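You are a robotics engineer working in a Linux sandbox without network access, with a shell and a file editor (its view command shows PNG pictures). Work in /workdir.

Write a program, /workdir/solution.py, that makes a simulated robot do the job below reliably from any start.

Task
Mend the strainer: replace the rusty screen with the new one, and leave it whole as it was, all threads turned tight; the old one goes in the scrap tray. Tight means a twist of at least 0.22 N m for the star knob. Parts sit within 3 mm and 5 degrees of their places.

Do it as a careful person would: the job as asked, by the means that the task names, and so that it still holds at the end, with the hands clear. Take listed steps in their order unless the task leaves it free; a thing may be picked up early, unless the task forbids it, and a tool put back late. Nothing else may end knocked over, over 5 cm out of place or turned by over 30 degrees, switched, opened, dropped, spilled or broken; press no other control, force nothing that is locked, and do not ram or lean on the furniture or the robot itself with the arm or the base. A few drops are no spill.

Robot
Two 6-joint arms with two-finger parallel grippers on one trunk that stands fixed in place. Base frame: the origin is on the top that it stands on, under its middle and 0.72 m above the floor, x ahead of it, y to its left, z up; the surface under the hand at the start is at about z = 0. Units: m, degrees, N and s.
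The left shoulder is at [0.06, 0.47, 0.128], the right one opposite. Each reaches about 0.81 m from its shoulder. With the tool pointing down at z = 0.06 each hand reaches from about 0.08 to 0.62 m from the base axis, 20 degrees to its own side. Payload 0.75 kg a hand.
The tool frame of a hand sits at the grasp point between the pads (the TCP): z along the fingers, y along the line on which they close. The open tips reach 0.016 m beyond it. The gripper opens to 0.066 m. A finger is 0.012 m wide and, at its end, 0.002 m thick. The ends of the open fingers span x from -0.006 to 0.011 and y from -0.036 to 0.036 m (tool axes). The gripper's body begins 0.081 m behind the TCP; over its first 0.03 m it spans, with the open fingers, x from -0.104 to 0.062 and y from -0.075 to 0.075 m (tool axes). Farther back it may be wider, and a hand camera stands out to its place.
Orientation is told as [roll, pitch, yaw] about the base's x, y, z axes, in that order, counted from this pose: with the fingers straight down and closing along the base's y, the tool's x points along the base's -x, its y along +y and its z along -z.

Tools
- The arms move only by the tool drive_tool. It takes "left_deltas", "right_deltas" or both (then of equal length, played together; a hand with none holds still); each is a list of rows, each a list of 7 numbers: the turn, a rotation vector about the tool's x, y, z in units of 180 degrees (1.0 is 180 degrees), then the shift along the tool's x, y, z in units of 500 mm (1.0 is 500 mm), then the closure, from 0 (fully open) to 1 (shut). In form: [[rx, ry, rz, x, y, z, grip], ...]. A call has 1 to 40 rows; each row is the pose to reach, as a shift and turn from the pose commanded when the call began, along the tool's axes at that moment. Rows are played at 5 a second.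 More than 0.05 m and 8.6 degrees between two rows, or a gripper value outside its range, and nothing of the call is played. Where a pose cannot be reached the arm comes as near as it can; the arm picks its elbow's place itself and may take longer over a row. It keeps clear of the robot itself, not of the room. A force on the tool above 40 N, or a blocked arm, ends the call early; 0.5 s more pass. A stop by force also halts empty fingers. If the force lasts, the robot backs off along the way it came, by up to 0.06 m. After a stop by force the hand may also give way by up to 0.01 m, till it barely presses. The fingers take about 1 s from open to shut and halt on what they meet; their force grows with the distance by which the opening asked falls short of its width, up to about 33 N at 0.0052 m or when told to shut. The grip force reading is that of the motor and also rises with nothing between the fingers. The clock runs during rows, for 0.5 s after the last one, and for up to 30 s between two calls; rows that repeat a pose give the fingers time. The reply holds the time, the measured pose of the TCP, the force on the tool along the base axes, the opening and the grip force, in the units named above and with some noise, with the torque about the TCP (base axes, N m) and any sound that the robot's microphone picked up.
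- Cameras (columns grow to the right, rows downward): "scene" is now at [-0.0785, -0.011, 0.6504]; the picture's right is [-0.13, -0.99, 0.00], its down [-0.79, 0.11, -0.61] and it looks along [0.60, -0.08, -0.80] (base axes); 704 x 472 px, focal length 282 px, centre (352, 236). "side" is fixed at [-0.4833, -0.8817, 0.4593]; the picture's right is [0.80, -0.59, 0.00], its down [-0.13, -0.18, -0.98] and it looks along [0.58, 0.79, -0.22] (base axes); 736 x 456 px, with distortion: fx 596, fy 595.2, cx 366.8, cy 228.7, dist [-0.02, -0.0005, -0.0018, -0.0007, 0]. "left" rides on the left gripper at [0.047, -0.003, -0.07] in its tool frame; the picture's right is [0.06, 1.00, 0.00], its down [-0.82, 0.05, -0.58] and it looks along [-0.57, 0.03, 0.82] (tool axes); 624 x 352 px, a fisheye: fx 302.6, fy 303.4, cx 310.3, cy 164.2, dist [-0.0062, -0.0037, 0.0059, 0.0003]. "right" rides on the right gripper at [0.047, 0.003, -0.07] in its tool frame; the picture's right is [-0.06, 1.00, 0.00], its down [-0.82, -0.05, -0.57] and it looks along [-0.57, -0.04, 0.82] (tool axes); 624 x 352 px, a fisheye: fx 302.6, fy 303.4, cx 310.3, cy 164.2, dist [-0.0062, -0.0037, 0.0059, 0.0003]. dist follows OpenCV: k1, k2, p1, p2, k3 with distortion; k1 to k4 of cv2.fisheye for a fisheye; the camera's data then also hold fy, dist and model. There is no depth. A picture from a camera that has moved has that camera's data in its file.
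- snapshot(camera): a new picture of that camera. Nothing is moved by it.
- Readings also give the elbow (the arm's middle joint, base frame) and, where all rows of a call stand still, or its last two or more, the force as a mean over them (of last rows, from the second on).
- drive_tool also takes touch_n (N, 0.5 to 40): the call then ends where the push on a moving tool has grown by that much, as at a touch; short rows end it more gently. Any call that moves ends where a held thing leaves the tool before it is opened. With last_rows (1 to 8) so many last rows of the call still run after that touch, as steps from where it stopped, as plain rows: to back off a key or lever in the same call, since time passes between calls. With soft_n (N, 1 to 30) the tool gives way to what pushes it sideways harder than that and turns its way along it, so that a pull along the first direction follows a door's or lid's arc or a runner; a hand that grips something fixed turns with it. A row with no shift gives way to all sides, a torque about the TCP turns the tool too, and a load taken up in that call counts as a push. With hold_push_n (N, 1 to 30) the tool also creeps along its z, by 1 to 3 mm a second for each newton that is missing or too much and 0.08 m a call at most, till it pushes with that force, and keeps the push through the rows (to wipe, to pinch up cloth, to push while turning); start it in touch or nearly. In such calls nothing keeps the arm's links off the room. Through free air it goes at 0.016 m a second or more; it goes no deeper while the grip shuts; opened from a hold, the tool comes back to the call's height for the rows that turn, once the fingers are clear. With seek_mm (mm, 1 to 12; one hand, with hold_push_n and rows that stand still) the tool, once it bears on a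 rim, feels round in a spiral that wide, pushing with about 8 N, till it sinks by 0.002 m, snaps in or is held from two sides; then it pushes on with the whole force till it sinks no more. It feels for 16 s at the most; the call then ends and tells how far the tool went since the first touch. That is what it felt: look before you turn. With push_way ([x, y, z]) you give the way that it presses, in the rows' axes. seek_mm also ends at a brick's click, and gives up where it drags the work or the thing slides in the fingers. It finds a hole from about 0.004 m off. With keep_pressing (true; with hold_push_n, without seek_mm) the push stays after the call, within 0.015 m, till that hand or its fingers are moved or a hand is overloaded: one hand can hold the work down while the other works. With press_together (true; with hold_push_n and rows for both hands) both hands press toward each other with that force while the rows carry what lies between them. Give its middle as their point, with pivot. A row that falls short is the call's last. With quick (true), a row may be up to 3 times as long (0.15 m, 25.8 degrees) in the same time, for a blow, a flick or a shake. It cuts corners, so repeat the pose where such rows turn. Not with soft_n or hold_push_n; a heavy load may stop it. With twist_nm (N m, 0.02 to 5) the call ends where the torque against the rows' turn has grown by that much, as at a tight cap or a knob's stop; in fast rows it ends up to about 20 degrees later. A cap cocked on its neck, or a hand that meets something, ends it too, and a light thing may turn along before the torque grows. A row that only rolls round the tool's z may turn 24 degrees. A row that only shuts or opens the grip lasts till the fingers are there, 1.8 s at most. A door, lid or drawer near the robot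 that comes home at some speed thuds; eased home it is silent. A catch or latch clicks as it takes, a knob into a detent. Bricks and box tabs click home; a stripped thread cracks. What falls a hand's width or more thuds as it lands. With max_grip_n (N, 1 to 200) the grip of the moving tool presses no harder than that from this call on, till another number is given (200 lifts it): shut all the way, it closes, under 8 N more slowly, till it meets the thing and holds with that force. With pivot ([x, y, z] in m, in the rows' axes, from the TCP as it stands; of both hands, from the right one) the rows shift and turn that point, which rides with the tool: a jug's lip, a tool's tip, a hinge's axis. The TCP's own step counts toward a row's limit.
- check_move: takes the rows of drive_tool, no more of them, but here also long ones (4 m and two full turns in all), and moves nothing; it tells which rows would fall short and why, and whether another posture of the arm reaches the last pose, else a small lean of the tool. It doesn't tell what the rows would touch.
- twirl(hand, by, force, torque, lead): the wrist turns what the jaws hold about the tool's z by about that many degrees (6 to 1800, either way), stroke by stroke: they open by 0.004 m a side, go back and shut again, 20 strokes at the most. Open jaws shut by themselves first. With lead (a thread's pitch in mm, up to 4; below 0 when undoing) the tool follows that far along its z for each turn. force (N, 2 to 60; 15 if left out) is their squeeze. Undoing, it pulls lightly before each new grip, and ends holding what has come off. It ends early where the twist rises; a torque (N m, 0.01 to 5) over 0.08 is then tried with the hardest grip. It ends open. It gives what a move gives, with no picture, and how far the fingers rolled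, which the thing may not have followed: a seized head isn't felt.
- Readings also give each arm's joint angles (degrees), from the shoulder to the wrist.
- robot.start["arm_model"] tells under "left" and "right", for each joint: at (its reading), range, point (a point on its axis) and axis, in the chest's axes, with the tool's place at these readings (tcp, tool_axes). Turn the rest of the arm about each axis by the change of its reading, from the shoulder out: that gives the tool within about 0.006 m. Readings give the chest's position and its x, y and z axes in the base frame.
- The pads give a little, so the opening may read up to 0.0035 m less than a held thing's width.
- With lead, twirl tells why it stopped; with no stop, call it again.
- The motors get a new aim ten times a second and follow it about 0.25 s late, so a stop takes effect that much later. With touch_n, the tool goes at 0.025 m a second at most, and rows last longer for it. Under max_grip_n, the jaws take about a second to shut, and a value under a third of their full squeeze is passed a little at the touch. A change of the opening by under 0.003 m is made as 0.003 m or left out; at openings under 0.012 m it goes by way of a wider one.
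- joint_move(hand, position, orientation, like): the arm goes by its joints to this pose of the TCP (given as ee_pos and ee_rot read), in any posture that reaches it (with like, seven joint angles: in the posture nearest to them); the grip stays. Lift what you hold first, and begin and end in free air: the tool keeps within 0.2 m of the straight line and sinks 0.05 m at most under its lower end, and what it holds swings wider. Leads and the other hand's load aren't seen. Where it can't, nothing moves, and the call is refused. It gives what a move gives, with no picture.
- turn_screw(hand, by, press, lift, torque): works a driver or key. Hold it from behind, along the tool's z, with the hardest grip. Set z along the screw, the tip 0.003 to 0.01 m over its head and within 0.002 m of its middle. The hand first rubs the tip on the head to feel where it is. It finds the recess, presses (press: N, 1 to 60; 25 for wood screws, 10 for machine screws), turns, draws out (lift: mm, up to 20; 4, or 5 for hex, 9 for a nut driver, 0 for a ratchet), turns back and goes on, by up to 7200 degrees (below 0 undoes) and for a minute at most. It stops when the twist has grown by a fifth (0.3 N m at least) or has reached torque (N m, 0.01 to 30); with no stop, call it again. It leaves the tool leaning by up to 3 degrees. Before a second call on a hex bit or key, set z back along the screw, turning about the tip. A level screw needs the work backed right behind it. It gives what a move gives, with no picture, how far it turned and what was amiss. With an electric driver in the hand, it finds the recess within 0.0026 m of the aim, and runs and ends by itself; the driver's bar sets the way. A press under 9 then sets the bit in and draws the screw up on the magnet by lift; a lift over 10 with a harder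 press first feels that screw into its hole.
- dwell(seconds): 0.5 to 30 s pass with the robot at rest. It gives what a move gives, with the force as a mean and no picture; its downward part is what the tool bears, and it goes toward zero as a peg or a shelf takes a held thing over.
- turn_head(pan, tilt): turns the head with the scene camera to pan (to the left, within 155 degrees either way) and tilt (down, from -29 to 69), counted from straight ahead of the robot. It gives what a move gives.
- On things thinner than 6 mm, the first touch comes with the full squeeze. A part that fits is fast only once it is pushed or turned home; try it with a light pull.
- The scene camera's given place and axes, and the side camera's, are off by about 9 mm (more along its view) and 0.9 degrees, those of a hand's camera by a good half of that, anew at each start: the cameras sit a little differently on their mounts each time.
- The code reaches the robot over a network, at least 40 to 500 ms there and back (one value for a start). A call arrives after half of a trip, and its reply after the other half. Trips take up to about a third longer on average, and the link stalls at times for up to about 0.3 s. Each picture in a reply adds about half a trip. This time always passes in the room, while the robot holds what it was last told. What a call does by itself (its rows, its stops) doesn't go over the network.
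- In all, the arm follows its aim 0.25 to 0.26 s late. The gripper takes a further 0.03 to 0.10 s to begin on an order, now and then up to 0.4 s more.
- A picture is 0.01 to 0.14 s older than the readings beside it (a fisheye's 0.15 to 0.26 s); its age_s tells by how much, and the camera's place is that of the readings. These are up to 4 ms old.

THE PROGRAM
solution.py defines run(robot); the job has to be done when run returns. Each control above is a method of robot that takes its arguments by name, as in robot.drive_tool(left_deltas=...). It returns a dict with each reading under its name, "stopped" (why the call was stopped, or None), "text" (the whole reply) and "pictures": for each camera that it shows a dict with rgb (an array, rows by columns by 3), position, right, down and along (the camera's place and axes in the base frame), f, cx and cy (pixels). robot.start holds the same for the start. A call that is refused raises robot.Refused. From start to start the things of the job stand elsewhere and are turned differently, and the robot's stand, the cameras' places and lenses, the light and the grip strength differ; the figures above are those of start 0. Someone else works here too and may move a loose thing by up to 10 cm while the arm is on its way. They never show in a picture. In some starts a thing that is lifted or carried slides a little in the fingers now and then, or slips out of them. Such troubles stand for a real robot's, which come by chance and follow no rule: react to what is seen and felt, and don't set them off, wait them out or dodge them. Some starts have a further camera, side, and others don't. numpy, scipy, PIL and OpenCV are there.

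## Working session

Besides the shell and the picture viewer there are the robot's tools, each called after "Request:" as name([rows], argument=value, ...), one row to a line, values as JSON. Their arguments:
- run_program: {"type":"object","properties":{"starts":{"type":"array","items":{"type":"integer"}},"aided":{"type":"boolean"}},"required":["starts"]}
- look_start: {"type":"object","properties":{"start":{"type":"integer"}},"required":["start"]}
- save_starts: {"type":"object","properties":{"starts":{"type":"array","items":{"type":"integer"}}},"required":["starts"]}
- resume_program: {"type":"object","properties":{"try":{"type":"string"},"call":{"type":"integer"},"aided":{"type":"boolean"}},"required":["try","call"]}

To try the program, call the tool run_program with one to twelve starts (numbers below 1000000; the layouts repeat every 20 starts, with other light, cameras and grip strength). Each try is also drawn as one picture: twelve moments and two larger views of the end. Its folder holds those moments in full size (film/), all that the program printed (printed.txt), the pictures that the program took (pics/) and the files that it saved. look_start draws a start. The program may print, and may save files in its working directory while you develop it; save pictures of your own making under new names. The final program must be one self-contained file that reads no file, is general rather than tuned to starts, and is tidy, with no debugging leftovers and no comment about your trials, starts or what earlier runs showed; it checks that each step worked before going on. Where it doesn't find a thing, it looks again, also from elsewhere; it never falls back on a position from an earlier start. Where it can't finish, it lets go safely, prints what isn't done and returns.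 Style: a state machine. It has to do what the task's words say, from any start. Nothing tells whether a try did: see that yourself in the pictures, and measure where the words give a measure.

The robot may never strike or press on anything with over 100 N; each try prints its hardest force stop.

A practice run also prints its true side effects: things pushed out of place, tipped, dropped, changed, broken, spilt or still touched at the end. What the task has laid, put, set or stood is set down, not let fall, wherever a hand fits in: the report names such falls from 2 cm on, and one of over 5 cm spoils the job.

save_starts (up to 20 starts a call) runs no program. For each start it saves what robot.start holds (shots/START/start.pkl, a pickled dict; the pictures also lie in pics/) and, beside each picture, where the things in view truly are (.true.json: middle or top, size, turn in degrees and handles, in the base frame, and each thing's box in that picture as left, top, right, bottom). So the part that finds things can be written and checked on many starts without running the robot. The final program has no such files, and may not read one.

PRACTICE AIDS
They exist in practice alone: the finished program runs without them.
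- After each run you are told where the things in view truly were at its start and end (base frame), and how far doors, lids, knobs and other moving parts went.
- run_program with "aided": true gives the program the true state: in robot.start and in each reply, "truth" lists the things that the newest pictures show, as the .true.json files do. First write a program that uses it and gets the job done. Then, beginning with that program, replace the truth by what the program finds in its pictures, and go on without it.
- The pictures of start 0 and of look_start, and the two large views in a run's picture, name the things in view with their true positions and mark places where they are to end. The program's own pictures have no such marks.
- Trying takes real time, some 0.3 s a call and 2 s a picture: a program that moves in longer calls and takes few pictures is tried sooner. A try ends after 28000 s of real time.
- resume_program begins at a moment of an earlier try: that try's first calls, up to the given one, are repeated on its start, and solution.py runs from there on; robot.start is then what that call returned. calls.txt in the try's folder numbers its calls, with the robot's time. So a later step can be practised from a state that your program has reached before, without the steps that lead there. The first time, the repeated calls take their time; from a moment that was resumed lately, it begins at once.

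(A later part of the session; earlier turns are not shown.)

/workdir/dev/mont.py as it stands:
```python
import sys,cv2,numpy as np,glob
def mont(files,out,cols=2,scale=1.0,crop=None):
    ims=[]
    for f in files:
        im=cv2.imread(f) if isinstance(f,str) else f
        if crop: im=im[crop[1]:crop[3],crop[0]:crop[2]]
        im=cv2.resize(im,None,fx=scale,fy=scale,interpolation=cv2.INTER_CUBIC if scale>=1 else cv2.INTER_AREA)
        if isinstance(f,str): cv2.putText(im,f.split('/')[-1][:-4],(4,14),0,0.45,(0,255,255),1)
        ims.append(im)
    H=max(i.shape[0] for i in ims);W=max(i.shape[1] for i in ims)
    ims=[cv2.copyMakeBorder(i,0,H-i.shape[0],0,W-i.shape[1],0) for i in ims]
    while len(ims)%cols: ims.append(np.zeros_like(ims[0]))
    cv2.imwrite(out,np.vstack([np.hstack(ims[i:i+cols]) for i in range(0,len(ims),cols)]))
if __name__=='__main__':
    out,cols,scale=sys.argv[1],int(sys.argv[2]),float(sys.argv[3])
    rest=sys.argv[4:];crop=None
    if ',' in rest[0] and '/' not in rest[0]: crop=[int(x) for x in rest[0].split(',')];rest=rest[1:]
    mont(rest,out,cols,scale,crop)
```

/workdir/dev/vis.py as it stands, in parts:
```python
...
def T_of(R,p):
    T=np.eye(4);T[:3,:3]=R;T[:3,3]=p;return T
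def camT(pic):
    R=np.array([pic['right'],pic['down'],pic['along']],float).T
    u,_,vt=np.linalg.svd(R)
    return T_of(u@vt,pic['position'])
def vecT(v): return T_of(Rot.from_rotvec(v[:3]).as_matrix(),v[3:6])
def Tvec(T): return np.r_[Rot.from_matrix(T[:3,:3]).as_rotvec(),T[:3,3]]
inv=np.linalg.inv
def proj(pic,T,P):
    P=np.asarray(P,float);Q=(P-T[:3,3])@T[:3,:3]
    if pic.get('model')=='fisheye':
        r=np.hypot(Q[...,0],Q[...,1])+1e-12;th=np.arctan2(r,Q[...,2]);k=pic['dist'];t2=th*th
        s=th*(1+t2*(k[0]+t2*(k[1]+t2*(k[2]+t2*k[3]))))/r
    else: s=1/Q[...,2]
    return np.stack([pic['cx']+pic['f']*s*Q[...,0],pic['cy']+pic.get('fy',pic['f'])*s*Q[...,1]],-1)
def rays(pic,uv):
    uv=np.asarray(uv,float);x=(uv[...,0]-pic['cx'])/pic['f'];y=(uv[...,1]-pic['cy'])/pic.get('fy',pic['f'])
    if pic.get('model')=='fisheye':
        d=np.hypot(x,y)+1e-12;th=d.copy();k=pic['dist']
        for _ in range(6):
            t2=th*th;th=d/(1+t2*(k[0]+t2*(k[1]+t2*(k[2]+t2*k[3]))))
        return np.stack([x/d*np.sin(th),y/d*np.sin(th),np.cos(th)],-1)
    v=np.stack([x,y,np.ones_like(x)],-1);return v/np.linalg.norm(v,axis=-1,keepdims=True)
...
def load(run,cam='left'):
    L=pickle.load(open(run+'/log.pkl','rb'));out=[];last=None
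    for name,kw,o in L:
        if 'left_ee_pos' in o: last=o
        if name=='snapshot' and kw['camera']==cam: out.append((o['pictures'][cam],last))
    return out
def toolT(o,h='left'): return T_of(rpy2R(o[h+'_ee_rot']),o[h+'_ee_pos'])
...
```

View /workdir/view/a.png

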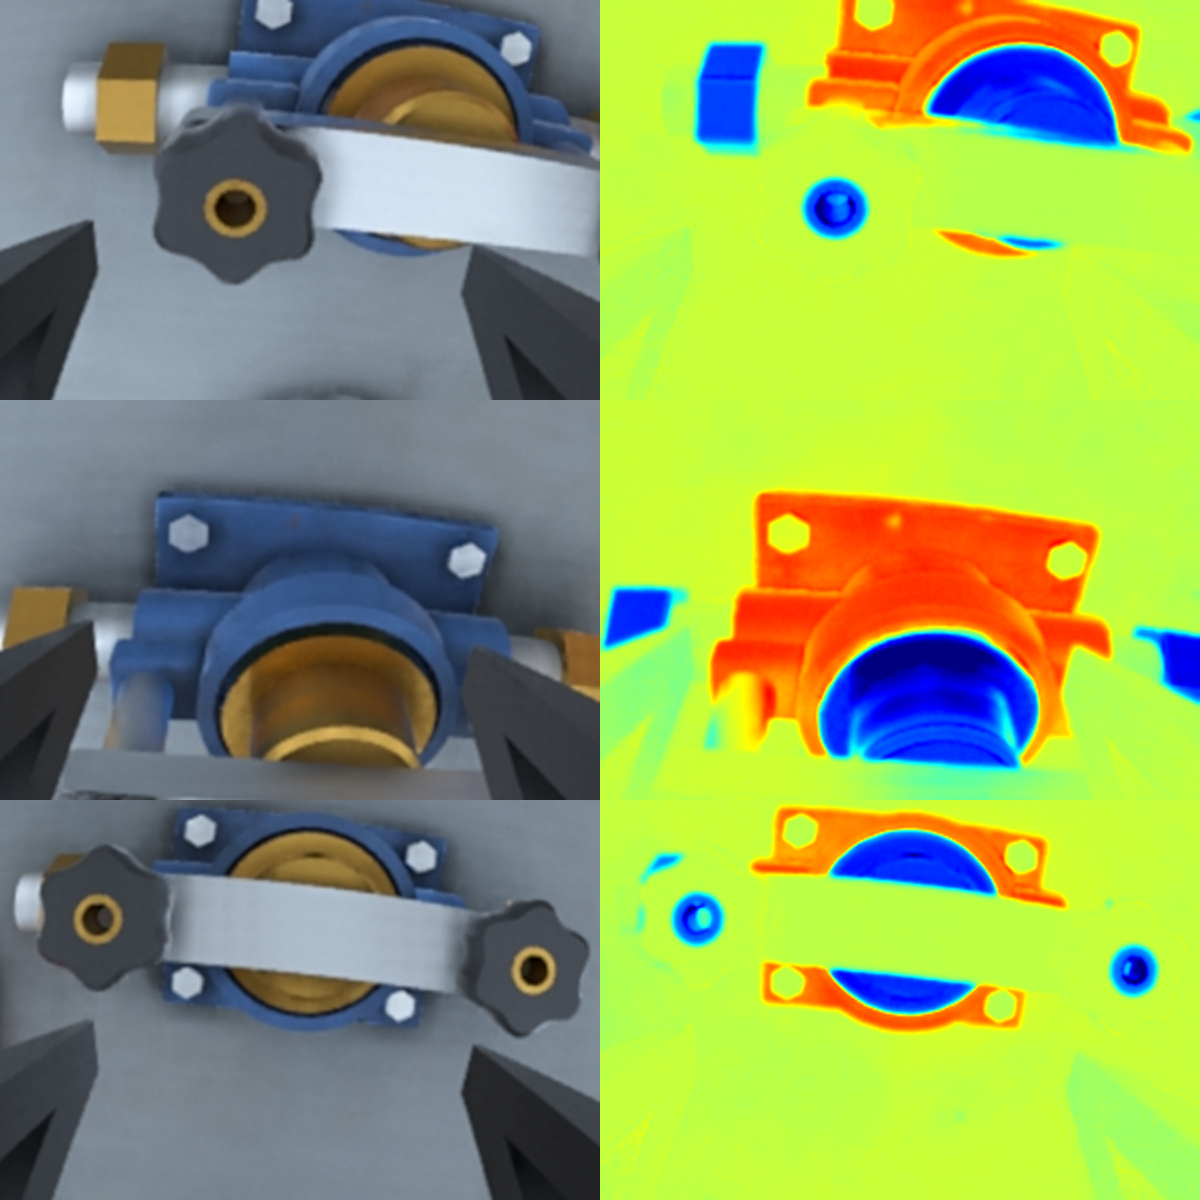

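```bash
cd /workdir; cat > dev/model.py <<'EOF'
from kin import *
from scipy.ndimage import map_coordinates
NEUTRAL, BLUE, WARM, DARK, HIDE = 0, 1, 2, 3, 4
ALONG_Y = np.array([[1., 0, 0, 0], [0, 0, 1, 0], [0, -1, 0, 0], [0, 0, 0, 1]])   # local z -> +y, local y -> -z
def shift(x=0, y=0, z=0): return T_of(np.eye(3), [x, y, z])
def spin(a): return T_of(Rot.from_rotvec([0, 0, a]).as_matrix(), [0, 0, 0])
def apply(T, P): return P @ T[:3, :3].T + T[:3, 3]
def line(a, b, n):
    a, b = np.asarray(a, float), np.asarray(b, float)
    s = ((np.arange(n) + 0.5) / n)[:, None]
    return a + s * (b - a), np.tile((b - a) / np.linalg.norm(b - a), (n, 1))
class Prism:
    def __init__(s, outline, lo, hi, kind, T=np.eye(4), n=4, tag=''):
        s.kind, s.T, s.tag = kind, T, tag
        a = np.asarray(outline, float); b = np.roll(a, -1, 0)
        nrm = np.c_[(b - a)[:, 1], -(b - a)[:, 0]]
        s.N = np.vstack([np.c_[nrm, np.zeros(len(a))], [[0, 0, 1], [0, 0, -1]]])
        s.d = np.r_[(nrm * a).sum(1), hi, -lo]
        E = []
        for p, q in zip(a, b):
            E += [line([*p, lo], [*q, lo], n), line([*p, hi], [*q, hi], n), line([*p, lo], [*p, hi], max(1, n // 3))]
        s.P = np.vstack([e[0] for e in E]); s.D = np.vstack([e[1] for e in E])
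    def edges(s, eye): return s.P, s.D
    def hit(s, o, d):
        den = d @ s.N.T; t = (s.d - s.N @ o) / np.where(den == 0, 1e-15, den)
        a = np.where(den < 0, t, 0).max(1); b = np.where(den >= 0, t, np.inf).min(1)
        return np.where(a < b, a, np.inf)
class Tube:
    def __init__(s, r, lo, hi, kind, T=np.eye(4), bore=0.0, n=32, tag=''):
        s.r, s.lo, s.hi, s.kind, s.T, s.bore, s.n, s.tag = r, lo, hi, kind, T, bore, n, tag
        a = (np.arange(n) + .5) * 2 * np.pi / n; c = np.c_[np.cos(a), np.sin(a), 0 * a]
        rings = [(q, z) for q in (r, bore) if q > 0 for z in (lo, hi)]
        s.P = np.vstack([c * q + [0, 0, z] for q, z in rings]); s.D = np.tile(np.c_[-c[:, 1], c[:, 0], 0 * a], (len(rings), 1))
    def edges(s, eye):
        w = np.arccos(min(1, s.r / np.hypot(eye[0], eye[1]))); a = np.arctan2(eye[1], eye[0])
        E = [(s.P, s.D)]
        for b in (a - w, a + w):
            x, y = s.r * np.cos(b), s.r * np.sin(b); E.append(line([x, y, s.lo], [x, y, s.hi], max(2, s.n // 4)))
        return np.vstack([e[0] for e in E]), np.vstack([e[1] for e in E])
    def span(s, o, d, r):
        A = d[:, 0] ** 2 + d[:, 1] ** 2 + 1e-15; B = d[:, :2] @ o[:2]; disc = B * B - A * (o[:2] @ o[:2] - r * r)
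        w = np.sqrt(np.maximum(disc, 0)); return (-B - w) / A, (-B + w) / A
    def hit(s, o, d):
        dz = np.where(d[:, 2] == 0, 1e-15, d[:, 2]); t0, t1 = (s.lo - o[2]) / dz, (s.hi - o[2]) / dz
        c0, c1 = s.span(o, d, s.r)
        a = np.maximum(np.maximum(np.minimum(t0, t1), c0), 0); b = np.minimum(np.maximum(t0, t1), c1)
        if s.bore:
            h0, h1 = s.span(o, d, s.bore); a = np.where((a > h0) & (a < h1), h1, a)
        return np.where(a < b, a, np.inf)
def rect(x, y, y0=None):
    y0 = -y if y0 is None else y0
    return [(-x, y0), (x, y0), (x, y), (-x, y)]
def ngon(r, n, ph=0.0):
    a = ph + np.arange(n) * 2 * np.pi / n; return np.c_[r * np.cos(a), r * np.sin(a)]
def cast(solids, eye, dirs):
    """solids: list of (solid, pose)"""
    best = np.full(len(dirs), np.inf); kind = np.zeros(len(dirs), int)
    for s, T in solids:
        W = T @ s.T; t = s.hit((eye - W[:3, 3]) @ W[:3, :3], dirs @ W[:3, :3])
        m = t < best; best[m] = t[m]; kind[m] = s.kind
    return best, kind
def all_edges(solids, eye):
    P, D, I = [], [], []
    for i, (s, T) in enumerate(solids):
        W = T @ s.T; p, d = s.edges((eye - W[:3, 3]) @ W[:3, :3])
        P.append(apply(W, p)); D.append(d @ W[:3, :3].T); I.append(np.full(len(p), i))
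    return np.vstack(P), np.vstack(D), np.concatenate(I)
def outline(pic, T, solids, others=(), gap=2.0):
    eye = T[:3, 3]; P, D, I = all_edges(solids, eye); every = list(solids) + list(others)
    uv = proj(pic, T, P); h, w = pic['rgb'].shape[:2]
    idx = np.flatnonzero((uv[:, 0] > 4) & (uv[:, 0] < w - 5) & (uv[:, 1] > 4) & (uv[:, 1] < h - 5))
    v = P[idx] - eye; dist = np.linalg.norm(v, axis=1)
    idx = idx[cast(every, eye, v / dist[:, None])[0] > dist - 0.001]
    t = proj(pic, T, P[idx] + 1e-4 * D[idx]) - uv[idx]; t /= np.linalg.norm(t, axis=1, keepdims=True) + 1e-12
    n = np.c_[-t[:, 1], t[:, 0]]
    probe = uv[idx][None] + np.array([-gap, -0.15, 0.15, gap])[:, None, None] * n[None]
    k = cast(every, eye, rays(pic, probe.reshape(-1, 2)) @ T[:3, :3].T)[1].reshape(4, -1)
    ok = (k[0] == k[1]) & (k[2] == k[3]) & (k[1] != k[2]) & (k[1] != HIDE) & (k[2] != HIDE)
    return idx[ok], P[idx[ok]], uv[idx[ok]], n[ok], k[1][ok], k[2][ok], I[idx[ok]]
def balanced(pic):
    if 'lin' not in pic:
        im = cv2.GaussianBlur(pic['rgb'].astype(np.float32), (0, 0), 0.6) + 3
        px = im[::4, ::4].reshape(-1, 3); px = px[(px[:, 1] > 70) & (px.max(1) < 245)]
        pic['lin'] = im / np.median(px / px[:, 1:2], axis=0).astype(np.float32)
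    return pic['lin']
LEVEL = np.array([0.0, 0.3, -0.45, 0.0, 0.0])
def measure(pic, uv, n, ka, kb, reach):
    im = balanced(pic); s = np.arange(-reach - 2, reach + 2.01, 0.5); g = 4
    q = (uv[:, None] + s[None, :, None] * n[:, None]).astype(np.float32)
    c = cv2.remap(im, q[..., 0], q[..., 1], cv2.INTER_LINEAR, borderMode=cv2.BORDER_REPLICATE)
    tot = c[..., 0] + c[..., 2]; ch = (c[..., 2] - c[..., 0]) / tot
    la, lb = LEVEL[ka][:, None], LEVEL[kb][:, None]; byhue = (la != lb)
    sig = np.where(byhue, (ch - la) / np.where(byhue, lb - la, 1), np.log(tot) * np.where(ka == DARK, 1, -1)[:, None])
    lo, hi = sig[:, :-2 * g], sig[:, 2 * g:]
    score = np.where(byhue, np.minimum(hi, 1.2) - np.maximum(lo, -0.2) - 0.7 * np.maximum(0, lo - 0.3) - 0.7 * np.maximum(0, 0.6 - hi) - np.maximum(0, -0.4 - lo) * (la == 0) - np.maximum(0, hi - 1.4) * (lb == 0), np.minimum(hi - lo, 1.0))
    steep = sig[:, g + 1:-g + 1] - sig[:, g - 1:-g - 1]
    j = np.argmax(score + 0.5 * np.minimum(steep, 0.6) - 0.25 * np.abs(s[g:-g]) / reach, axis=1); r = np.arange(len(uv))
    good = score[r, j] > 0.3
    win = j[:, None] + np.arange(2 * g + 1)[None]
    cw, tw = ch[r[:, None], win], tot[r[:, None], win]
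    mid = (cw[:, :1] * tw[:, :1] + cw[:, -1:] * tw[:, -1:]) / (tw[:, :1] + tw[:, -1:])
    f = np.where(byhue, (cw - mid) * np.sign(lb - la), (tw - (tw[:, :1] + tw[:, -1:]) / 2) * np.where(ka == DARK, 1, -1)[:, None])
    cross = (f[:, :-1] <= 0) & (f[:, 1:] > 0)
    m = np.argmax(cross * (10 - np.abs(np.arange(2 * g) - g + 0.5)), axis=1)
    good &= cross[r, m]
    off = s[j + m] + 0.5 * f[r, m] / np.where(good, f[r, m] - f[r, m + 1], 1)
    return off, good
def draw(pic, T, solids, others=(), scale=3, reach=0):
    im = cv2.resize(pic['rgb'][:, :, ::-1], None, fx=scale, fy=scale, interpolation=cv2.INTER_CUBIC)
    idx, P, uv, n, ka, kb, I = outline(pic, T, solids, others)
    px = lambda u: tuple(int(round(x)) for x in (u + 0.5) * scale - 0.5)
    if reach and len(uv): off, good = measure(pic, uv, n, ka, kb, reach)
    for i, u in enumerate(uv):
        cv2.circle(im, px(u), 1, (0, 255, 0) if not reach or good[i] else (0, 0, 255), -1)
        if reach and good[i]: cv2.line(im, px(u), px(u + off[i] * n[i]), (255, 0, 255), 1)
    return im
EOF
cat > dev/geo.py <<'EOF'
from model import *
G=dict(px=45,py=58,pz=7,bx=34,by=48,br=7,bz=11,pot=25,fr=41,f0=46,f1=61,rec=34,recz=56,pr=17,pl=66,pzc=35,lx=11,ly=68,l0=45,l1=60,sr=13.5,sl=112,nr=21,n0=84,n1=102,
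       str=7.5,cr=32,c1=65,ctr=22,ins=6.2,kz=130,kc=14,kl=5,kd=13.5,k0=117,k1=128)
def body(g,cover=True):
    g={k:v/1000 for k,v in g.items()};I=np.eye(4)
    S=[Prism(rect(g['px'],g['py']),0,g['pz'],BLUE,n=20,tag='plate'),Tube(g['pot'],g['pz'],g['f0'],BLUE,tag='pot'),Tube(g['fr'],g['f0'],g['f1'],BLUE,n=72,tag='flange',bore=g['rec']),Tube(g['rec'],g['f0'],g['recz'],BLUE,n=8)]
    for a in (0,np.pi):
        R=spin(a);Y=R@shift(z=g['pzc'])@ALONG_Y
        for x in (-1,1): S.append(Prism(ngon(g['br'],6),g['pz'],g['bz'],NEUTRAL,R@shift(x*g['bx'],g['by']),n=2,tag='bolt'))
        S+=[Tube(g['pr'],0.02,g['pl'],BLUE,Y,tag='pipe'),Tube(g['sr'],g['pl'],g['sl'],NEUTRAL,Y,tag='steel'),Prism(ngon(g['nr'],6),g['n0'],g['n1'],WARM,Y,n=6,tag='nut'),
            Prism(rect(g['lx'],g['ly'],0.036),g['l0'],g['l1'],BLUE,R,n=6,tag='lug'),Tube(g['str'],g['l1'],0.093,HIDE,R@shift(y=0.056),n=4)]
    return S
def cover(g):
    g={k:v/1000 for k,v in g.items()}
    return [Tube(g['cr'],0.056,g['c1'],WARM,n=60,tag='cover'),Tube(g['ctr'],g['c1'],0.093,WARM,tag='cover')]
def bar(): return [Prism(rect(0.0125,0.072),0.093,0.107,NEUTRAL,n=20,tag='bar')]
def knob(g):
    g={k:v/1000 for k,v in g.items()}
    return [Tube(g['ins'],0.12,g['kz'],WARM,n=20,tag='ins'),Tube(0.012,0.107,g['kz']-0.0002,NEUTRAL,n=4),Tube(0.019,0.107,0.1295,HIDE,n=4)]
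def whole(g):
    I=np.eye(4)
    return [(s,I) for s in body(g)+cover(g)+bar()]+[(s,shift(y=y)) for y in (-0.056,0.056) for s in knob(g)]
def fingers(w=0.066):
    out=[]
    for sg in (1,-1):
        X=np.array([[0,0,1.,0],[sg,0,0,0],[0,1,0,0],[0,0,0,1]])
        out.append(Prism([(w/2-.002,-0.07),(w/2+.045,-0.07),(w/2+.04,-0.035),(w/2+.005,0.02),(w/2-.002,0.02)],-0.012,0.012,HIDE,X,n=1))
    return out
EOF
cat > dev/t5.py <<'EOF'
from geo import *
from mont import mont
D=load('../runs/004_start8')[:32];Ts=pickle.load(open('poses8.pkl','rb'))
st=pickle.load(open('../shots/8/start.pkl','rb'));M=inv(toolT(st))@camT(st['pictures']['left'])
ims=[]
import time
for i in (19,23,25,28,21,18):
    T=shift(-0.2)@Ts[i];t=time.time()
    ims.append(draw(D[i][0],T,whole(G),[(f,T@inv(M)) for f in fingers()],2,6)[0:420,300:960]);print(time.time()-t)
mont(ims,'../view/a.png',2,1)
EOF
cd dev; python3 t5.py
```

```text
0.02581954002380371
0.024881362915039062
0.022162914276123047
0.02346491813659668
0.027448415756225586
0.02588033676147461
```

View /workdir/view/a.png

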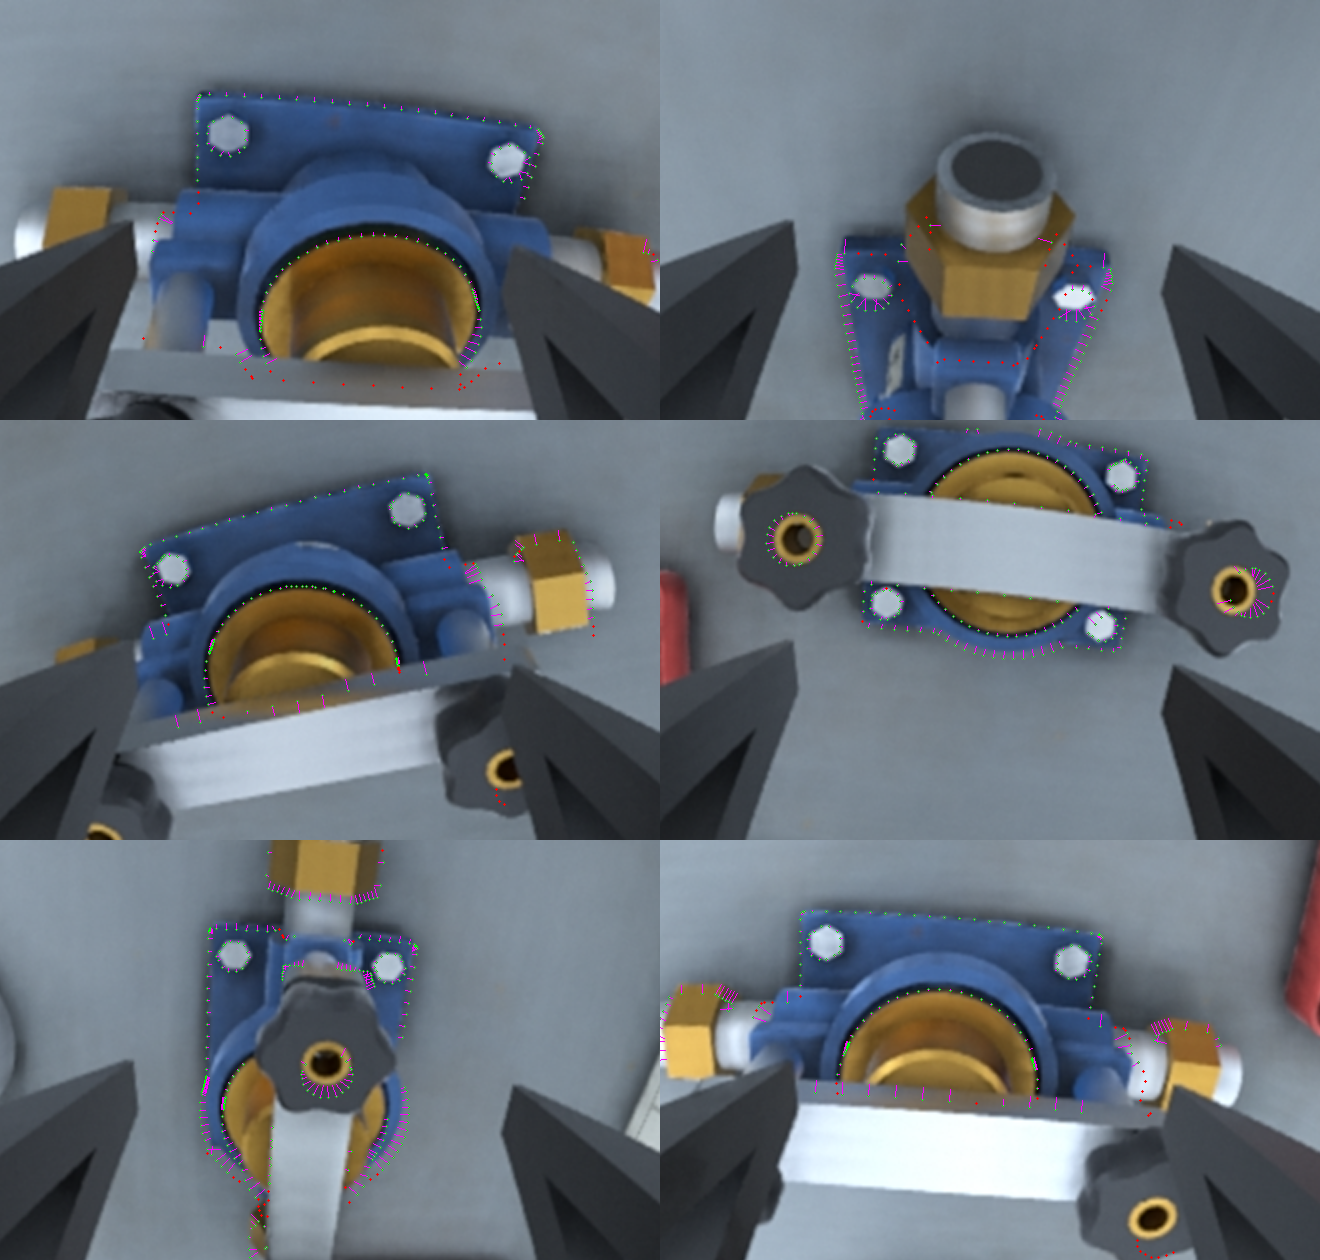

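```bash
cd /workdir; cat > dev/ba.py <<'EOF'
from geo import *
np.set_printoptions(precision=2,suppress=True,linewidth=200)
def posejac(pic,T,P,n):
    base=proj(pic,T,P);J=np.zeros((len(P),6))
    for a in range(6):
        v=np.zeros(6);v[a]=1e-5;J[:,a]=((proj(pic,T@vecT(v),P)-base)*n).sum(1)/1e-5
    return J
def ba(pics,Ts,build,g,free,others,reaches,sig=(0.02,0.005),gsig=5,scales=None):
    """build(g,i)->solids"""
    Ts=list(Ts);T0=list(Ts);g=dict(g);g0=dict(g);N=len(pics);F=len(free)
    for reach in reaches:
        H=np.zeros((F+6*N,F+6*N));b=np.zeros(F+6*N);E=[];cnt=[];tags={}
        cache={}
        def bb(key,gg,i):
            r=build(gg,i);return r
        for i,pic in enumerate(pics):
            T=Ts[i];S=build(g,i)
            idx,P,uv,n,ka,kb,I=outline(pic,T,S,others(i,T))
            if not len(idx): cnt.append(0);continue
            off,good=measure(pic,uv,n,ka,kb,reach)
            idx,P,uv,n,off,I=idx[good],P[good],uv[good],n[good],off[good],I[good]
            J=np.zeros((len(P),F+6*N));J[:,F+6*i:F+6*i+6]=posejac(pic,T,P,n)
            for a,k in enumerate(free):
                P2=all_edges(build({**g,k:g[k]+0.01},i),T[:3,3])[0][idx]
                J[:,a]=((proj(pic,T,P2)-uv)*n).sum(1)/0.01
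            w=1/(1+(off/(reach/4))**2)/0.5**2
            H+=J.T@(J*w[:,None]);b+=J.T@(off*w);E.append(off);cnt.append(len(off))
            for o,s in zip(off,I): tags.setdefault(S[s][0].tag,[]).append(o)
        for a,k in enumerate(free): H[a,a]+=1/gsig**2;b[a]+=(g0[k]-g[k])/gsig**2
        for i in range(N):
            w=1/np.repeat(sig,3)**2;s=slice(F+6*i,F+6*i+6);H[s,s]+=np.diag(w);b[s]+=w*Tvec(inv(Ts[i])@T0[i])
        x=np.linalg.solve(H,b)
        for a,k in enumerate(free): g[k]+=x[a]
        Ts=[T@vecT(x[F+6*i:F+6*i+6]) for i,T in enumerate(Ts)]
        E=np.concatenate(E);print(reach,len(E),'med',np.median(abs(E)).round(3),flush=True)
    C=np.sqrt(np.diag(inv(H)))
    print({k:(round(float(g[k]),2),round(float(C[a]),2)) for a,k in enumerate(free)})
    print({k:(len(v),round(float(np.median(np.abs(v))),2)) for k,v in tags.items()})
    return g,Ts,C[F:].reshape(-1,6),cnt
EOF
cat > dev/t6.py <<'EOF'
from ba import *
from mont import mont
D=load('../runs/004_start8')[:32];Ts=[shift(-0.2)@T for T in pickle.load(open('poses8.pkl','rb'))]
st=pickle.load(open('../shots/8/start.pkl','rb'));M=inv(toolT(st))@camT(st['pictures']['left'])
pics=[d[0] for d in D];oth=lambda i,T:[(f,T@inv(M)) for f in fingers()]
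G.update(pl=60,fr=39,pzc=32,n0=82,n1=100,py=56,px=44)
W=whole(G)
g,Ts,C,cnt=ba(pics,Ts,lambda g,i:W,G,[],oth,[16,12,12,8,8])
free='px py pz bx by br bz fr f0 f1 pr pl pzc lx ly l0 l1 sr nr n0 n1 c1 ctr ins'.split()
import functools
@functools.lru_cache(100)
def bw(t): return whole(dict(t))
g,Ts,C,cnt=ba(pics,Ts,lambda g,i:bw(tuple(g.items())),G,free,oth,[10,10,8,8,6,6,4,4,3,3,2,2])
pickle.dump((g,Ts,C),open('ba8.pkl','wb'))
mont([draw(pics[i],Ts[i],whole(g),oth(i,Ts[i]),2,4)[0:420,300:960] for i in (19,23,25,28,21,14)],'../view/a.png',2,1)
EOF
cd dev; time python3 t6.py
```

```text
16 5123 med 1.849
12 5358 med 0.892
12 5379 med 0.803
8 5361 med 0.759
8 5373 med 0.699
{}
{'plate': (762, 0.58), 'bolt': (562, 0.94), 'pipe': (199, 1.59), 'nut': (637, 1.14), 'lug': (156, 2.25), 'cover': (1211, 0.54), 'bar': (444, 0.73), 'ins': (759, 0.49), 'flange': (593, 0.56), 'steel': (49, 1.05), '': (1, 0.22)}
10 5385 med 0.686
10 5596 med 0.407
8 5575 med 0.367
8 5571 med 0.352
6 5557 med 0.335
6 5530 med 0.326
4 5490 med 0.286
4 5496 med 0.281
3 5463 med 0.25
3 5458 med 0.245
2 5416 med 0.208
2 5414 med 0.205
{'px': (43.59, 0.04), 'py': (58.2, 0.05), 'pz': (12.71, 0.15), 'bx': (33.39, 0.03), 'by': (47.59, 0.04), 'br': (7.15, 0.03), 'bz': (15.0, 0.14), 'fr': (38.83, 0.03), 'f0': (45.23, 0.26), 'f1': (65.4, 0.08), 'pr': (17.92, 0.05), 'pl': (61.68, 0.05), 'pzc': (31.12, 0.09), 'lx': (10.64, 0.06), 'ly': (66.69, 0.06), 'l0': (43.53, 0.2), 'l1': (55.36, 0.18), 'sr': (13.36, 0.06), 'nr': (20.61, 0.04), 'n0': (84.72, 0.05), 'n1': (103.96, 0.06), 'c1': (66.97, 0.09), 'ctr': (22.5, 0.04), 'ins': (6.25, 0.01)}
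{'plate': (777, 0.18), 'flange': (680, 0.32), 'bolt': (605, 0.24), 'pipe': (218, 0.18), 'nut': (647, 0.11), 'lug': (159, 0.19), 'steel': (71, 0.3), 'cover': (1120, 0.48), 'bar': (366, 0.32), 'ins': (770, 0.11), '': (1, 0.17)}
real	0m15.941s
user	0m30.999s
sys	0m0.168s
```

View /workdir/view/a.png

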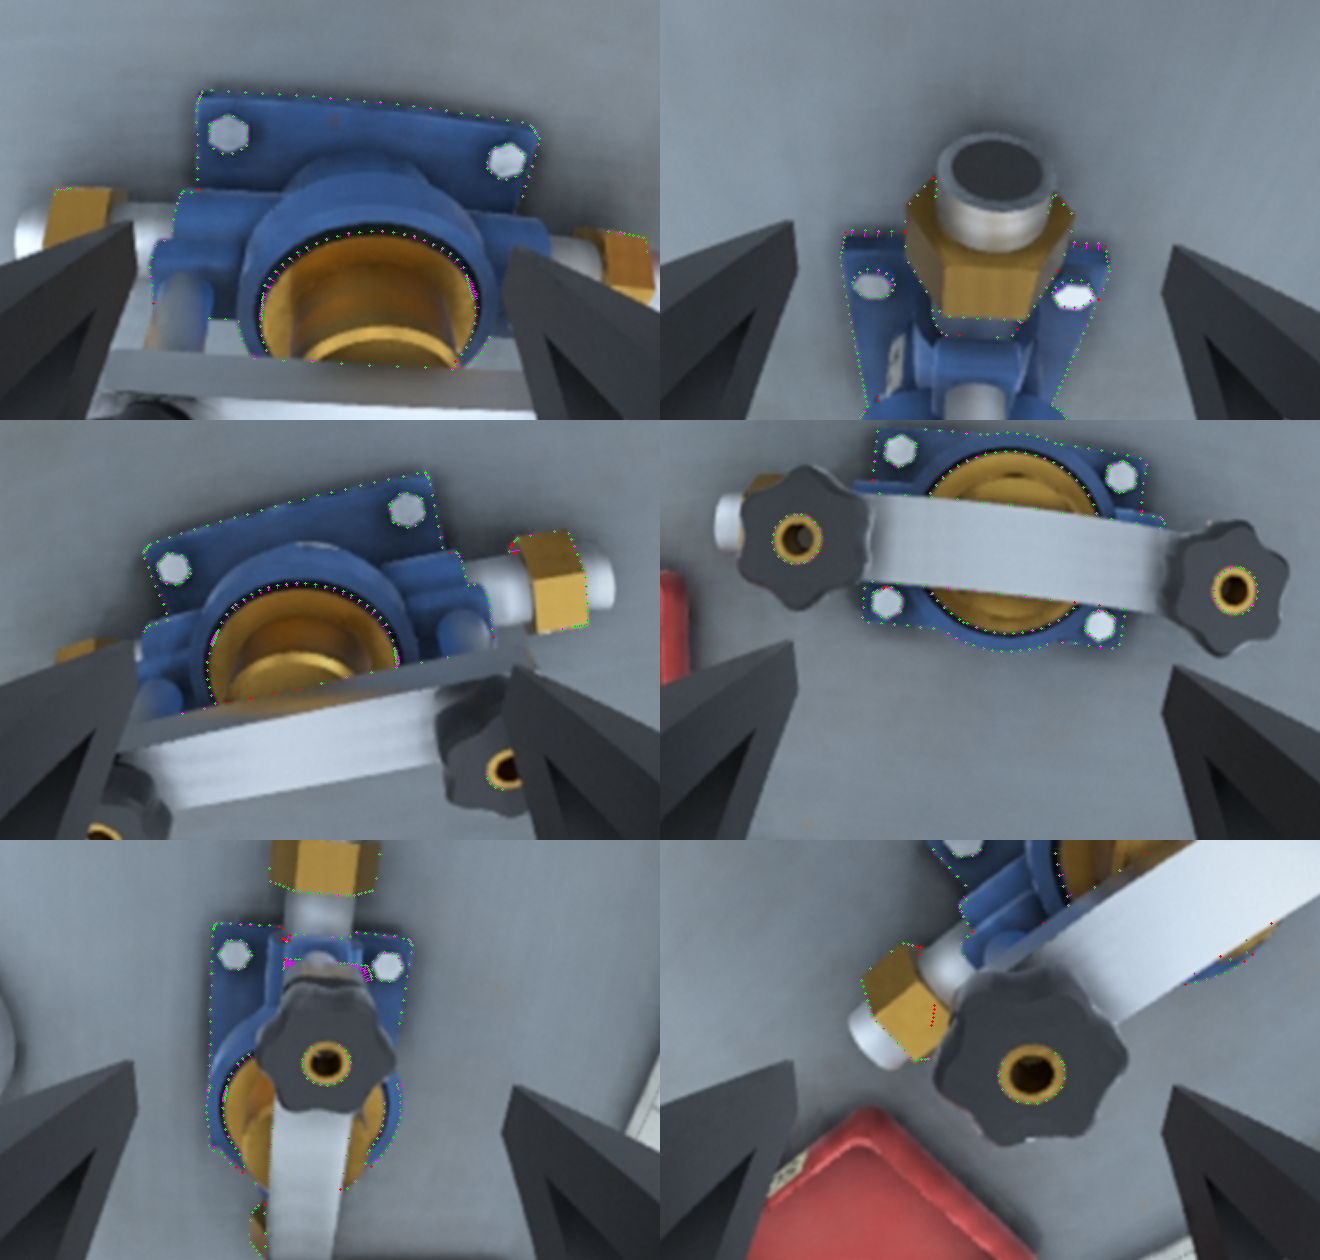

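```bash
cd /workdir; sed -i "s/Prism(rect(g\['px'\],g\['py'\]),0,g\['pz'\]/Prism(rect(g['px'],g['py']),g.get('p0',0),g['pz']/; s/Tube(g\['cr'\],0.056,g\['c1'\],WARM/Tube(g['cr'],0.056,g['c1'],g.get('ck',0) and HIDE or WARM/" dev/geo.py
cat > dev/t7.py <<'EOF'
from ba import *
from mont import mont
D=load('../runs/004_start8')[:32];g,Ts,C=pickle.load(open('ba8.pkl','rb'))
st=pickle.load(open('../shots/8/start.pkl','rb'));M=inv(toolT(st))@camT(st['pictures']['left'])
pics=[d[0] for d in D];oth=lambda i,T:[(f,T@inv(M)) for f in fingers()]+[(Tube(0.0345,0.056,0.0665,HIDE),np.eye(4))]
g['p0']=0
free='px py p0 pz bx by br bz fr f0 f1 pr pl pzc lx ly l0 l1 sr nr n0 n1 ctr ins'.split()
import functools
@functools.lru_cache(100)
def bw(t): return whole(dict(t))
g,Ts,C,cnt=ba(pics,Ts,lambda g,i:bw(tuple(g.items())),g,free,oth,[4,4,3,3,2,2,2,2],sig=(0.05,0.02))
pickle.dump((g,Ts,C),open('ba8b.pkl','wb'))
EOF
cat > dev/t8.py <<'EOF'
from ba import *
D=load('../runs/004_start8')[:32];g,Ts,C=pickle.load(open('ba8b.pkl','rb'))
st=pickle.load(open('../shots/8/start.pkl','rb'));M=inv(toolT(st))@camT(st['pictures']['left']);k=Kin(st,'left')
Q=[k.ik(camT(p)@inv(M),k.q(o,'left')) for p,o in D];Ts=[shift(0.2)@T for T in Ts]
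def grav(q):
    T,J,P=k.fk(q,True);pts=[(P[1]+P[2])/2,(P[2]+P[4])/2,(P[4]+T[:3,3])/2];tau=np.zeros(6)
    for p,m,n in zip(pts,(0.8,0.8,0.8),(2,4,6)):
        for j in range(n): tau[j]+=np.cross(p-P[j],[0,0,-9.8*m])@J[3:,j]
    return tau
GR=[grav(q) for q in Q]
for mode in (0,1):
    def mod(x,i): return k.fk(Q[i]+x[:6]+mode*x[12:18]*GR[i])[0]@M@vecT(x[6:12])
    def res(x): return np.r_[np.concatenate([Tvec(inv(mod(x,i))@Ts[i])/np.hypot(C[i],[.002]*3+[.0005]*3) for i in range(32)]),x[:6]/.05,x[6:9]/.01,x[9:12]/.005,x[12:]/.02]
    r=least_squares(res,np.zeros(18),loss='soft_l1');x=r.x;print(r.cost,np.degrees(x[:9]),x[9:12]*1000,np.degrees(x[12:]))
for i in range(32):
    X=M@vecT(x[6:12]);T=Ts[i]@inv(X);A=mod(x,i)@inv(X);R=camT(D[i][0])@inv(M)
    dq=k.ik(T,Q[i])-Q[i]
    print(i,'raw',((T[:3,3]-R[:3,3])*1000).round(1),np.degrees(Rot.from_matrix(T[:3,:3]@R[:3,:3].T).as_rotvec()).round(1),'res',((T[:3,3]-A[:3,3])*1000).round(1),np.degrees(Rot.from_matrix(T[:3,:3]@A[:3,:3].T).as_rotvec()).round(1),'dq',np.degrees(dq).round(1),np.degrees(C[i,:3].max()).round(2))
EOF
cd dev; python3 t7.py; python3 t8.py
```

```text
4 4188 med 0.223
4 4235 med 0.187
3 4220 med 0.162
3 4215 med 0.164
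2 4188 med 0.135
2 4186 med 0.13
2 4178 med 0.129
2 4185 med 0.129
{'px': (44.2, 0.05), 'py': (58.87, 0.06), 'p0': (0.73, 0.2), 'pz': (10.55, 0.19), 'bx': (33.76, 0.04), 'by': (47.94, 0.04), 'br': (7.15, 0.03), 'bz': (13.89, 0.17), 'fr': (39.72, 0.04), 'f0': (44.66, 0.25), 'f1': (62.41, 0.14), 'pr': (18.17, 0.06), 'pl': (62.04, 0.06), 'pzc': (30.22, 0.12), 'lx': (10.86, 0.06), 'ly': (67.05, 0.06), 'l0': (42.98, 0.2), 'l1': (54.79, 0.18), 'sr': (13.53, 0.06), 'nr': (20.86, 0.04), 'n0': (85.15, 0.06), 'n1': (104.57, 0.07), 'ctr': (22.24, 0.05), 'ins': (6.28, 0.01)}
{'plate': (787, 0.14), 'bolt': (613, 0.24), 'pipe': (214, 0.19), 'nut': (642, 0.09), 'lug': (167, 0.19), 'steel': (75, 0.27), 'bar': (367, 0.36), 'ins': (775, 0.08), 'flange': (489, 0.08), 'cover': (56, 0.17)}
66.90692924164904 [ 1.32 -0.23  0.63 -1.44 -2.55  3.38 -0.25  0.01 -0.1 ] [-0.23 -1.09 -8.1 ] [0. 0. 0. 0. 0. 0.]
64.49573048541433 [ 1.32 -0.41  0.48 -1.44 -2.55  3.38 -0.24  0.   -0.1 ] [-0.22 -1.1  -8.04] [ 0.    0.02  0.05  0.46 -0.64 -0.  ]
0 raw [-3.7 -7.8 -1.1] [-1.8 -2.1  1.8] res [-0.5 -0.3  0.1] [-0.1 -0.  -0. ] dq [ 1.4 -0.3  0.7 -1.5 -2.6  3.5] 0.07
1 raw [-3.5 -8.  -0.9] [-1.7 -2.1  1.7] res [-0.5 -0.5  0.3] [-0.1 -0.2 -0.1] dq [ 1.5 -0.3  0.6 -1.6 -2.6  3.4] 0.1
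2 raw [-3.8 -8.  -0.9] [-1.5 -2.1  1.9] res [-0.8 -0.5  0.2] [ 0.2 -0.1  0.1] dq [ 1.5 -0.1  0.4 -1.6 -2.3  3.7] 0.06
3 raw [-3.7 -7.9 -1.2] [-1.6 -2.   1.9] res [-0.7 -0.5 -0.1] [ 0.1 -0.   0.1] dq [ 1.5 -0.2  0.5 -1.5 -2.4  3.6] 0.05
4 raw [-3.5 -8.  -0.9] [-1.6 -1.8  1.9] res [-0.4 -0.5  0.2] [0.1 0.1 0. ] dq [ 1.4 -0.1  0.4 -1.4 -2.3  3.4] 0.05
5 raw [-3.5 -8.  -1. ] [-1.7 -1.9  1.9] res [-0.4 -0.5 -0. ] [0.  0.1 0.1] dq [ 1.4 -0.2  0.5 -1.4 -2.5  3.5] 0.08
6 raw [-3.6 -8.1 -1.1] [-1.7 -1.8  1.8] res [-0.5 -0.6 -0.1] [ 0.   0.1 -0. ] dq [ 1.4 -0.2  0.5 -1.3 -2.5  3.4] 0.06
7 raw [-3.8 -8.1 -1. ] [-1.7 -2.   1.9] res [-0.7 -0.6  0.1] [-0. -0.  0.] dq [ 1.4 -0.2  0.6 -1.5 -2.6  3.5] 0.07
8 raw [-4.2 -8.3 -1.2] [-1.7 -2.   1.9] res [ 0.1 -0.3 -0. ] [ 0.  -0.1 -0.1] dq [ 1.4 -0.2  0.5 -1.5 -2.5  3.4] 0.09
9 raw [-3.6 -8.  -0.9] [-1.9 -1.7  1.9] res [0.9 0.1 0.2] [-0.1  0.2 -0.1] dq [ 1.1 -0.3  0.6 -1.2 -2.6  3.1] 0.12
10 raw [-3.7 -8.3 -1.6] [-1.9 -1.8  1.9] res [ 0.7 -0.2 -0.5] [-0.1  0.1 -0.1] dq [ 1.2 -0.2  0.7 -1.3 -2.7  3.2] 0.13
11 raw [-4.4 -7.9 -1.1] [-1.7 -2.   2. ] res [-0.   0.2 -0.1] [ 0.  -0.1  0. ] dq [ 1.3 -0.3  0.7 -1.5 -2.6  3.4] 0.1
12 raw [-3.8 -8.5 -1.2] [-1.7 -1.7  2. ] res [ 0.6 -0.5 -0. ] [ 0.   0.2 -0. ] dq [ 1.2 -0.   0.3 -1.2 -2.3  3.2] 0.18
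13 raw [-4.6 -8.6 -1.6] [-1.7 -1.9  2.4] res [ 1.   0.4 -0.5] [ 0.1 -0.1  0. ] dq [ 1.2 -0.2  0.8 -1.5 -2.6  3.3] 0.06
14 raw [-5.2 -8.3 -0.4] [-1.6 -2.   2.5] res [0.5 0.6 0.7] [ 0.1 -0.1  0.2] dq [ 1.3 -0.2  0.5 -1.6 -2.3  3.6] 0.11
15 raw [-4.6 -8.6 -1.3] [-1.6 -1.9  2.2] res [ 1.1  0.3 -0.2] [ 0.2 -0.  -0.1] dq [ 1.2  0.   0.2 -1.5 -2.2  3.2] 0.11
16 raw [-4.5 -8.4 -0.4] [-1.6 -1.7  2.1] res [1.3 0.5 0.7] [ 0.1  0.1 -0.2] dq [ 1.1  0.   0.1 -1.3 -2.1  3. ] 0.1
17 raw [-4.8 -8.7 -1.2] [-1.6 -1.8  2.3] res [ 0.9  0.2 -0.2] [ 0.2 -0.  -0. ] dq [ 1.2  0.1  0.2 -1.5 -2.2  3.2] 0.06
18 raw [-3.8 -8.6 -1.1] [-1.4 -2.2  2. ] res [ 0.2  0.  -0. ] [ 0.2 -0.1 -0. ] dq [ 1.4 -0.1  0.4 -1.6 -2.3  3.4] 0.11
19 raw [-2.8 -7.2 -2.2] [-0.8 -2.3  2.2] res [0.  0.5 0.2] [-0.2 -0.1 -0. ] dq [ 1.3 -0.5  1.  -1.5 -2.8  3.3] 0.15
20 raw [-2.7 -7.1 -1.1] [-1.3 -2.2  1.8] res [-0.5  0.8 -0. ] [ 0. -0.  0.] dq [ 1.3 -0.4  0.9 -1.5 -2.7  3.5] 0.07
21 raw [-3.  -7.9 -1.2] [-1.6 -2.   2. ] res [-0.6 -0.5 -0.1] [ 0.1 -0.   0.1] dq [ 1.4 -0.2  0.5 -1.5 -2.4  3.6] 0.06
22 raw [-2.9 -6.9 -1.2] [-1.9 -2.1  1.7] res [-1.5 -0.  -0.1] [-0.3 -0.   0.1] dq [ 1.5 -0.6  1.  -1.4 -2.9  3.6] 0.08
23 raw [-2.6 -5.2  0.4] [-1.9 -1.5  1.7] res [-1.4 -0.  -0.2] [-0.5 -0.2  0.1] dq [ 1.6 -0.6  1.2 -1.4 -3.6  3.5] 0.11
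24 raw [-4.3 -7.9 -0.8] [-2.  -1.8  1.8] res [-1.6 -1.2  0. ] [ 0.  -0.1  0.2] dq [ 1.7 -0.1  0.4 -1.6 -2.5  3.9] 0.08
25 raw [-4.5 -8.  -1.2] [-1.9 -1.8  1.9] res [-0.4 -0.7 -0. ] [-0.1 -0.  -0.1] dq [ 1.4 -0.2  0.5 -1.4 -2.6  3.4] 0.1
26 raw [-4.2 -8.3 -0.9] [-1.7 -1.8  2.3] res [0.1 0.1 0.1] [0.  0.1 0. ] dq [ 1.3 -0.2  0.6 -1.4 -2.5  3.4] 0.07
27 raw [-3.7 -8.4 -1.1] [-1.6 -2.   2.2] res [ 0.3  0.3 -0. ] [ 0.  0. -0.] dq [ 1.3 -0.3  0.7 -1.4 -2.5  3.3] 0.07
28 raw [-4.  -8.  -3.1] [-0.7 -2.1  2.8] res [ 0.   0.5 -0.1] [-0.3  0.  -0. ] dq [ 1.3 -0.6  1.4 -1.4 -3.   3.2] 0.05
29 raw [-3.9 -8.  -2.3] [-1.6 -2.7  2.1] res [-0.2  0.4  0. ] [-0.1  0.2  0.1] dq [ 1.3 -0.4  0.9 -1.2 -2.6  3.4] 0.1
30 raw [-3.9 -7.7  0.2] [-1.5 -1.5  2.1] res [0.  0.3 0.2] [ 0.  -0.2 -0.1] dq [ 1.4 -0.3  0.7 -1.7 -2.7  3.4] 0.07
31 raw [-4.8 -8.2 -1.5] [-1.8 -2.   2.5] res [-1.8  0.3 -0.9] [-0.  -0.2 -0.1] dq [ 1.6 -0.7  1.5 -1.7 -3.1  3.5] 0.09
```

```bash
cd /workdir; cat > dev/t8.py <<'EOF'
from ba import *
D=load('../runs/004_start8')[:32];g,Ts,C=pickle.load(open('ba8b.pkl','rb'))
st=pickle.load(open('../shots/8/start.pkl','rb'));M=inv(toolT(st))@camT(st['pictures']['left']);k=Kin(st,'left')
Q=[k.ik(camT(p)@inv(M),k.q(o,'left')) for p,o in D];Ts=[shift(0.2)@T for T in Ts]
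def grav(q):
    T,J,P=k.fk(q,True);pts=[(P[1]+P[2])/2,(P[2]+P[4])/2,(P[4]+T[:3,3])/2];tau=np.zeros(6)
    for p,m,n in zip(pts,(0.8,0.8,0.8),(2,4,6)):
        for j in range(n): tau[j]+=np.cross(p-P[j],[0,0,-9.8*m])@J[3:,j]
    return tau
GR=[grav(q) for q in Q]
SG=[np.clip((Q[i]-Q[i-1])/0.02,-1,1) if i else np.zeros(6) for i in range(32)]
for mode in ((0,0,0),(1,0,0),(0,1,0),(0,1,1),(1,1,1)):
    def mod(x,i): return vecT(mode[1]*x[18:24])@k.fk(Q[i]+x[:6]+mode[0]*x[12:18]*GR[i]+mode[2]*x[24:30]*SG[i])[0]@M@vecT(x[6:12])
    def res(x): return np.r_[np.concatenate([Tvec(inv(mod(x,i))@Ts[i])/np.hypot(C[i],[.001]*3+[.0002]*3) for i in range(32)]),x[:6]/.05,x[6:9]/.01,x[9:12]/.005,x[12:]/.02]
    r=least_squares(res,np.zeros(30),loss='soft_l1');x=r.x;print(mode,round(r.cost),np.degrees(x[:9]),x[9:12]*1000,np.degrees(x[12:21]),x[21:24]*1000,np.degrees(x[24:]))
    E=[]
    for i in range(32):
        X=M@vecT(x[6:12]);T=Ts[i]@inv(X);A=mod(x,i)@inv(X)
        E.append(np.r_[(T[:3,3]-A[:3,3])*1000,np.degrees(Rot.from_matrix(T[:3,:3]@A[:3,:3].T).as_rotvec())])
    print('    ',np.std(E,0))
EOF
cd dev; python3 t8.py; cd ..; F=($(ls runs/004_start8/pics/*left.png | tail -n +2)); python3 dev/mont.py view/a.png 2 1 ${F[31]} ${F[33]} ${F[35]} shots/2/pics/000_left.png shots/2/pics/000_right.png shots/5/pics/000_right.png
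```

```text
(0, 0, 0) 138 [ 1.33 -0.22  0.64 -1.44 -2.57  3.39 -0.24  0.01 -0.1 ] [-0.16 -0.96 -8.22] [0. 0. 0. 0. 0. 0. 0. 0. 0.] [0. 0. 0.] [0. 0. 0. 0. 0. 0.]
     [0.79 0.51 0.32 0.17 0.13 0.09]
(1, 0, 0) 134 [ 1.33 -0.38  0.54 -1.43 -2.56  3.39 -0.24  0.01 -0.1 ] [-0.15 -1.01 -8.12] [-0.    0.02  0.03  0.54 -0.56 -0.    0.    0.    0.  ] [0. 0. 0.] [0. 0. 0. 0. 0. 0.]
     [0.8  0.47 0.29 0.16 0.11 0.09]
(0, 1, 0) 67 [ 0.5  -0.04  0.35 -1.29 -2.45  2.5  -0.25 -0.01 -0.1 ] [-0.06 -1.07 -8.22] [ 0.   -0.    0.    0.   -0.   -0.    0.03 -0.13  0.07] [-6.06 -1.51 -0.48] [0. 0. 0. 0. 0. 0.]
     [0.28 0.22 0.29 0.16 0.1  0.08]
(0, 1, 1) 66 [ 0.5  -0.05  0.36 -1.31 -2.46  2.5  -0.25 -0.01 -0.1 ] [-0.06 -1.1  -8.17] [-0.   -0.   -0.   -0.   -0.   -0.    0.02 -0.11  0.07] [-6.15 -1.57 -0.31] [ 0.01 -0.   -0.01 -0.    0.01  0.01]
     [0.27 0.22 0.27 0.16 0.1  0.08]
(1, 1, 1) 63 [ 0.5  -0.27  0.88 -1.27 -2.34  2.51 -0.25 -0.02 -0.11] [-0.07 -1.05 -8.21] [ 0.    0.03 -0.13  0.42 -0.07 -0.   -0.1  -0.19  0.06] [-5.6  -2.41 -0.61] [ 0.01 -0.01 -0.    0.02  0.01  0.01]
     [0.27 0.23 0.3  0.15 0.1  0.08]
```

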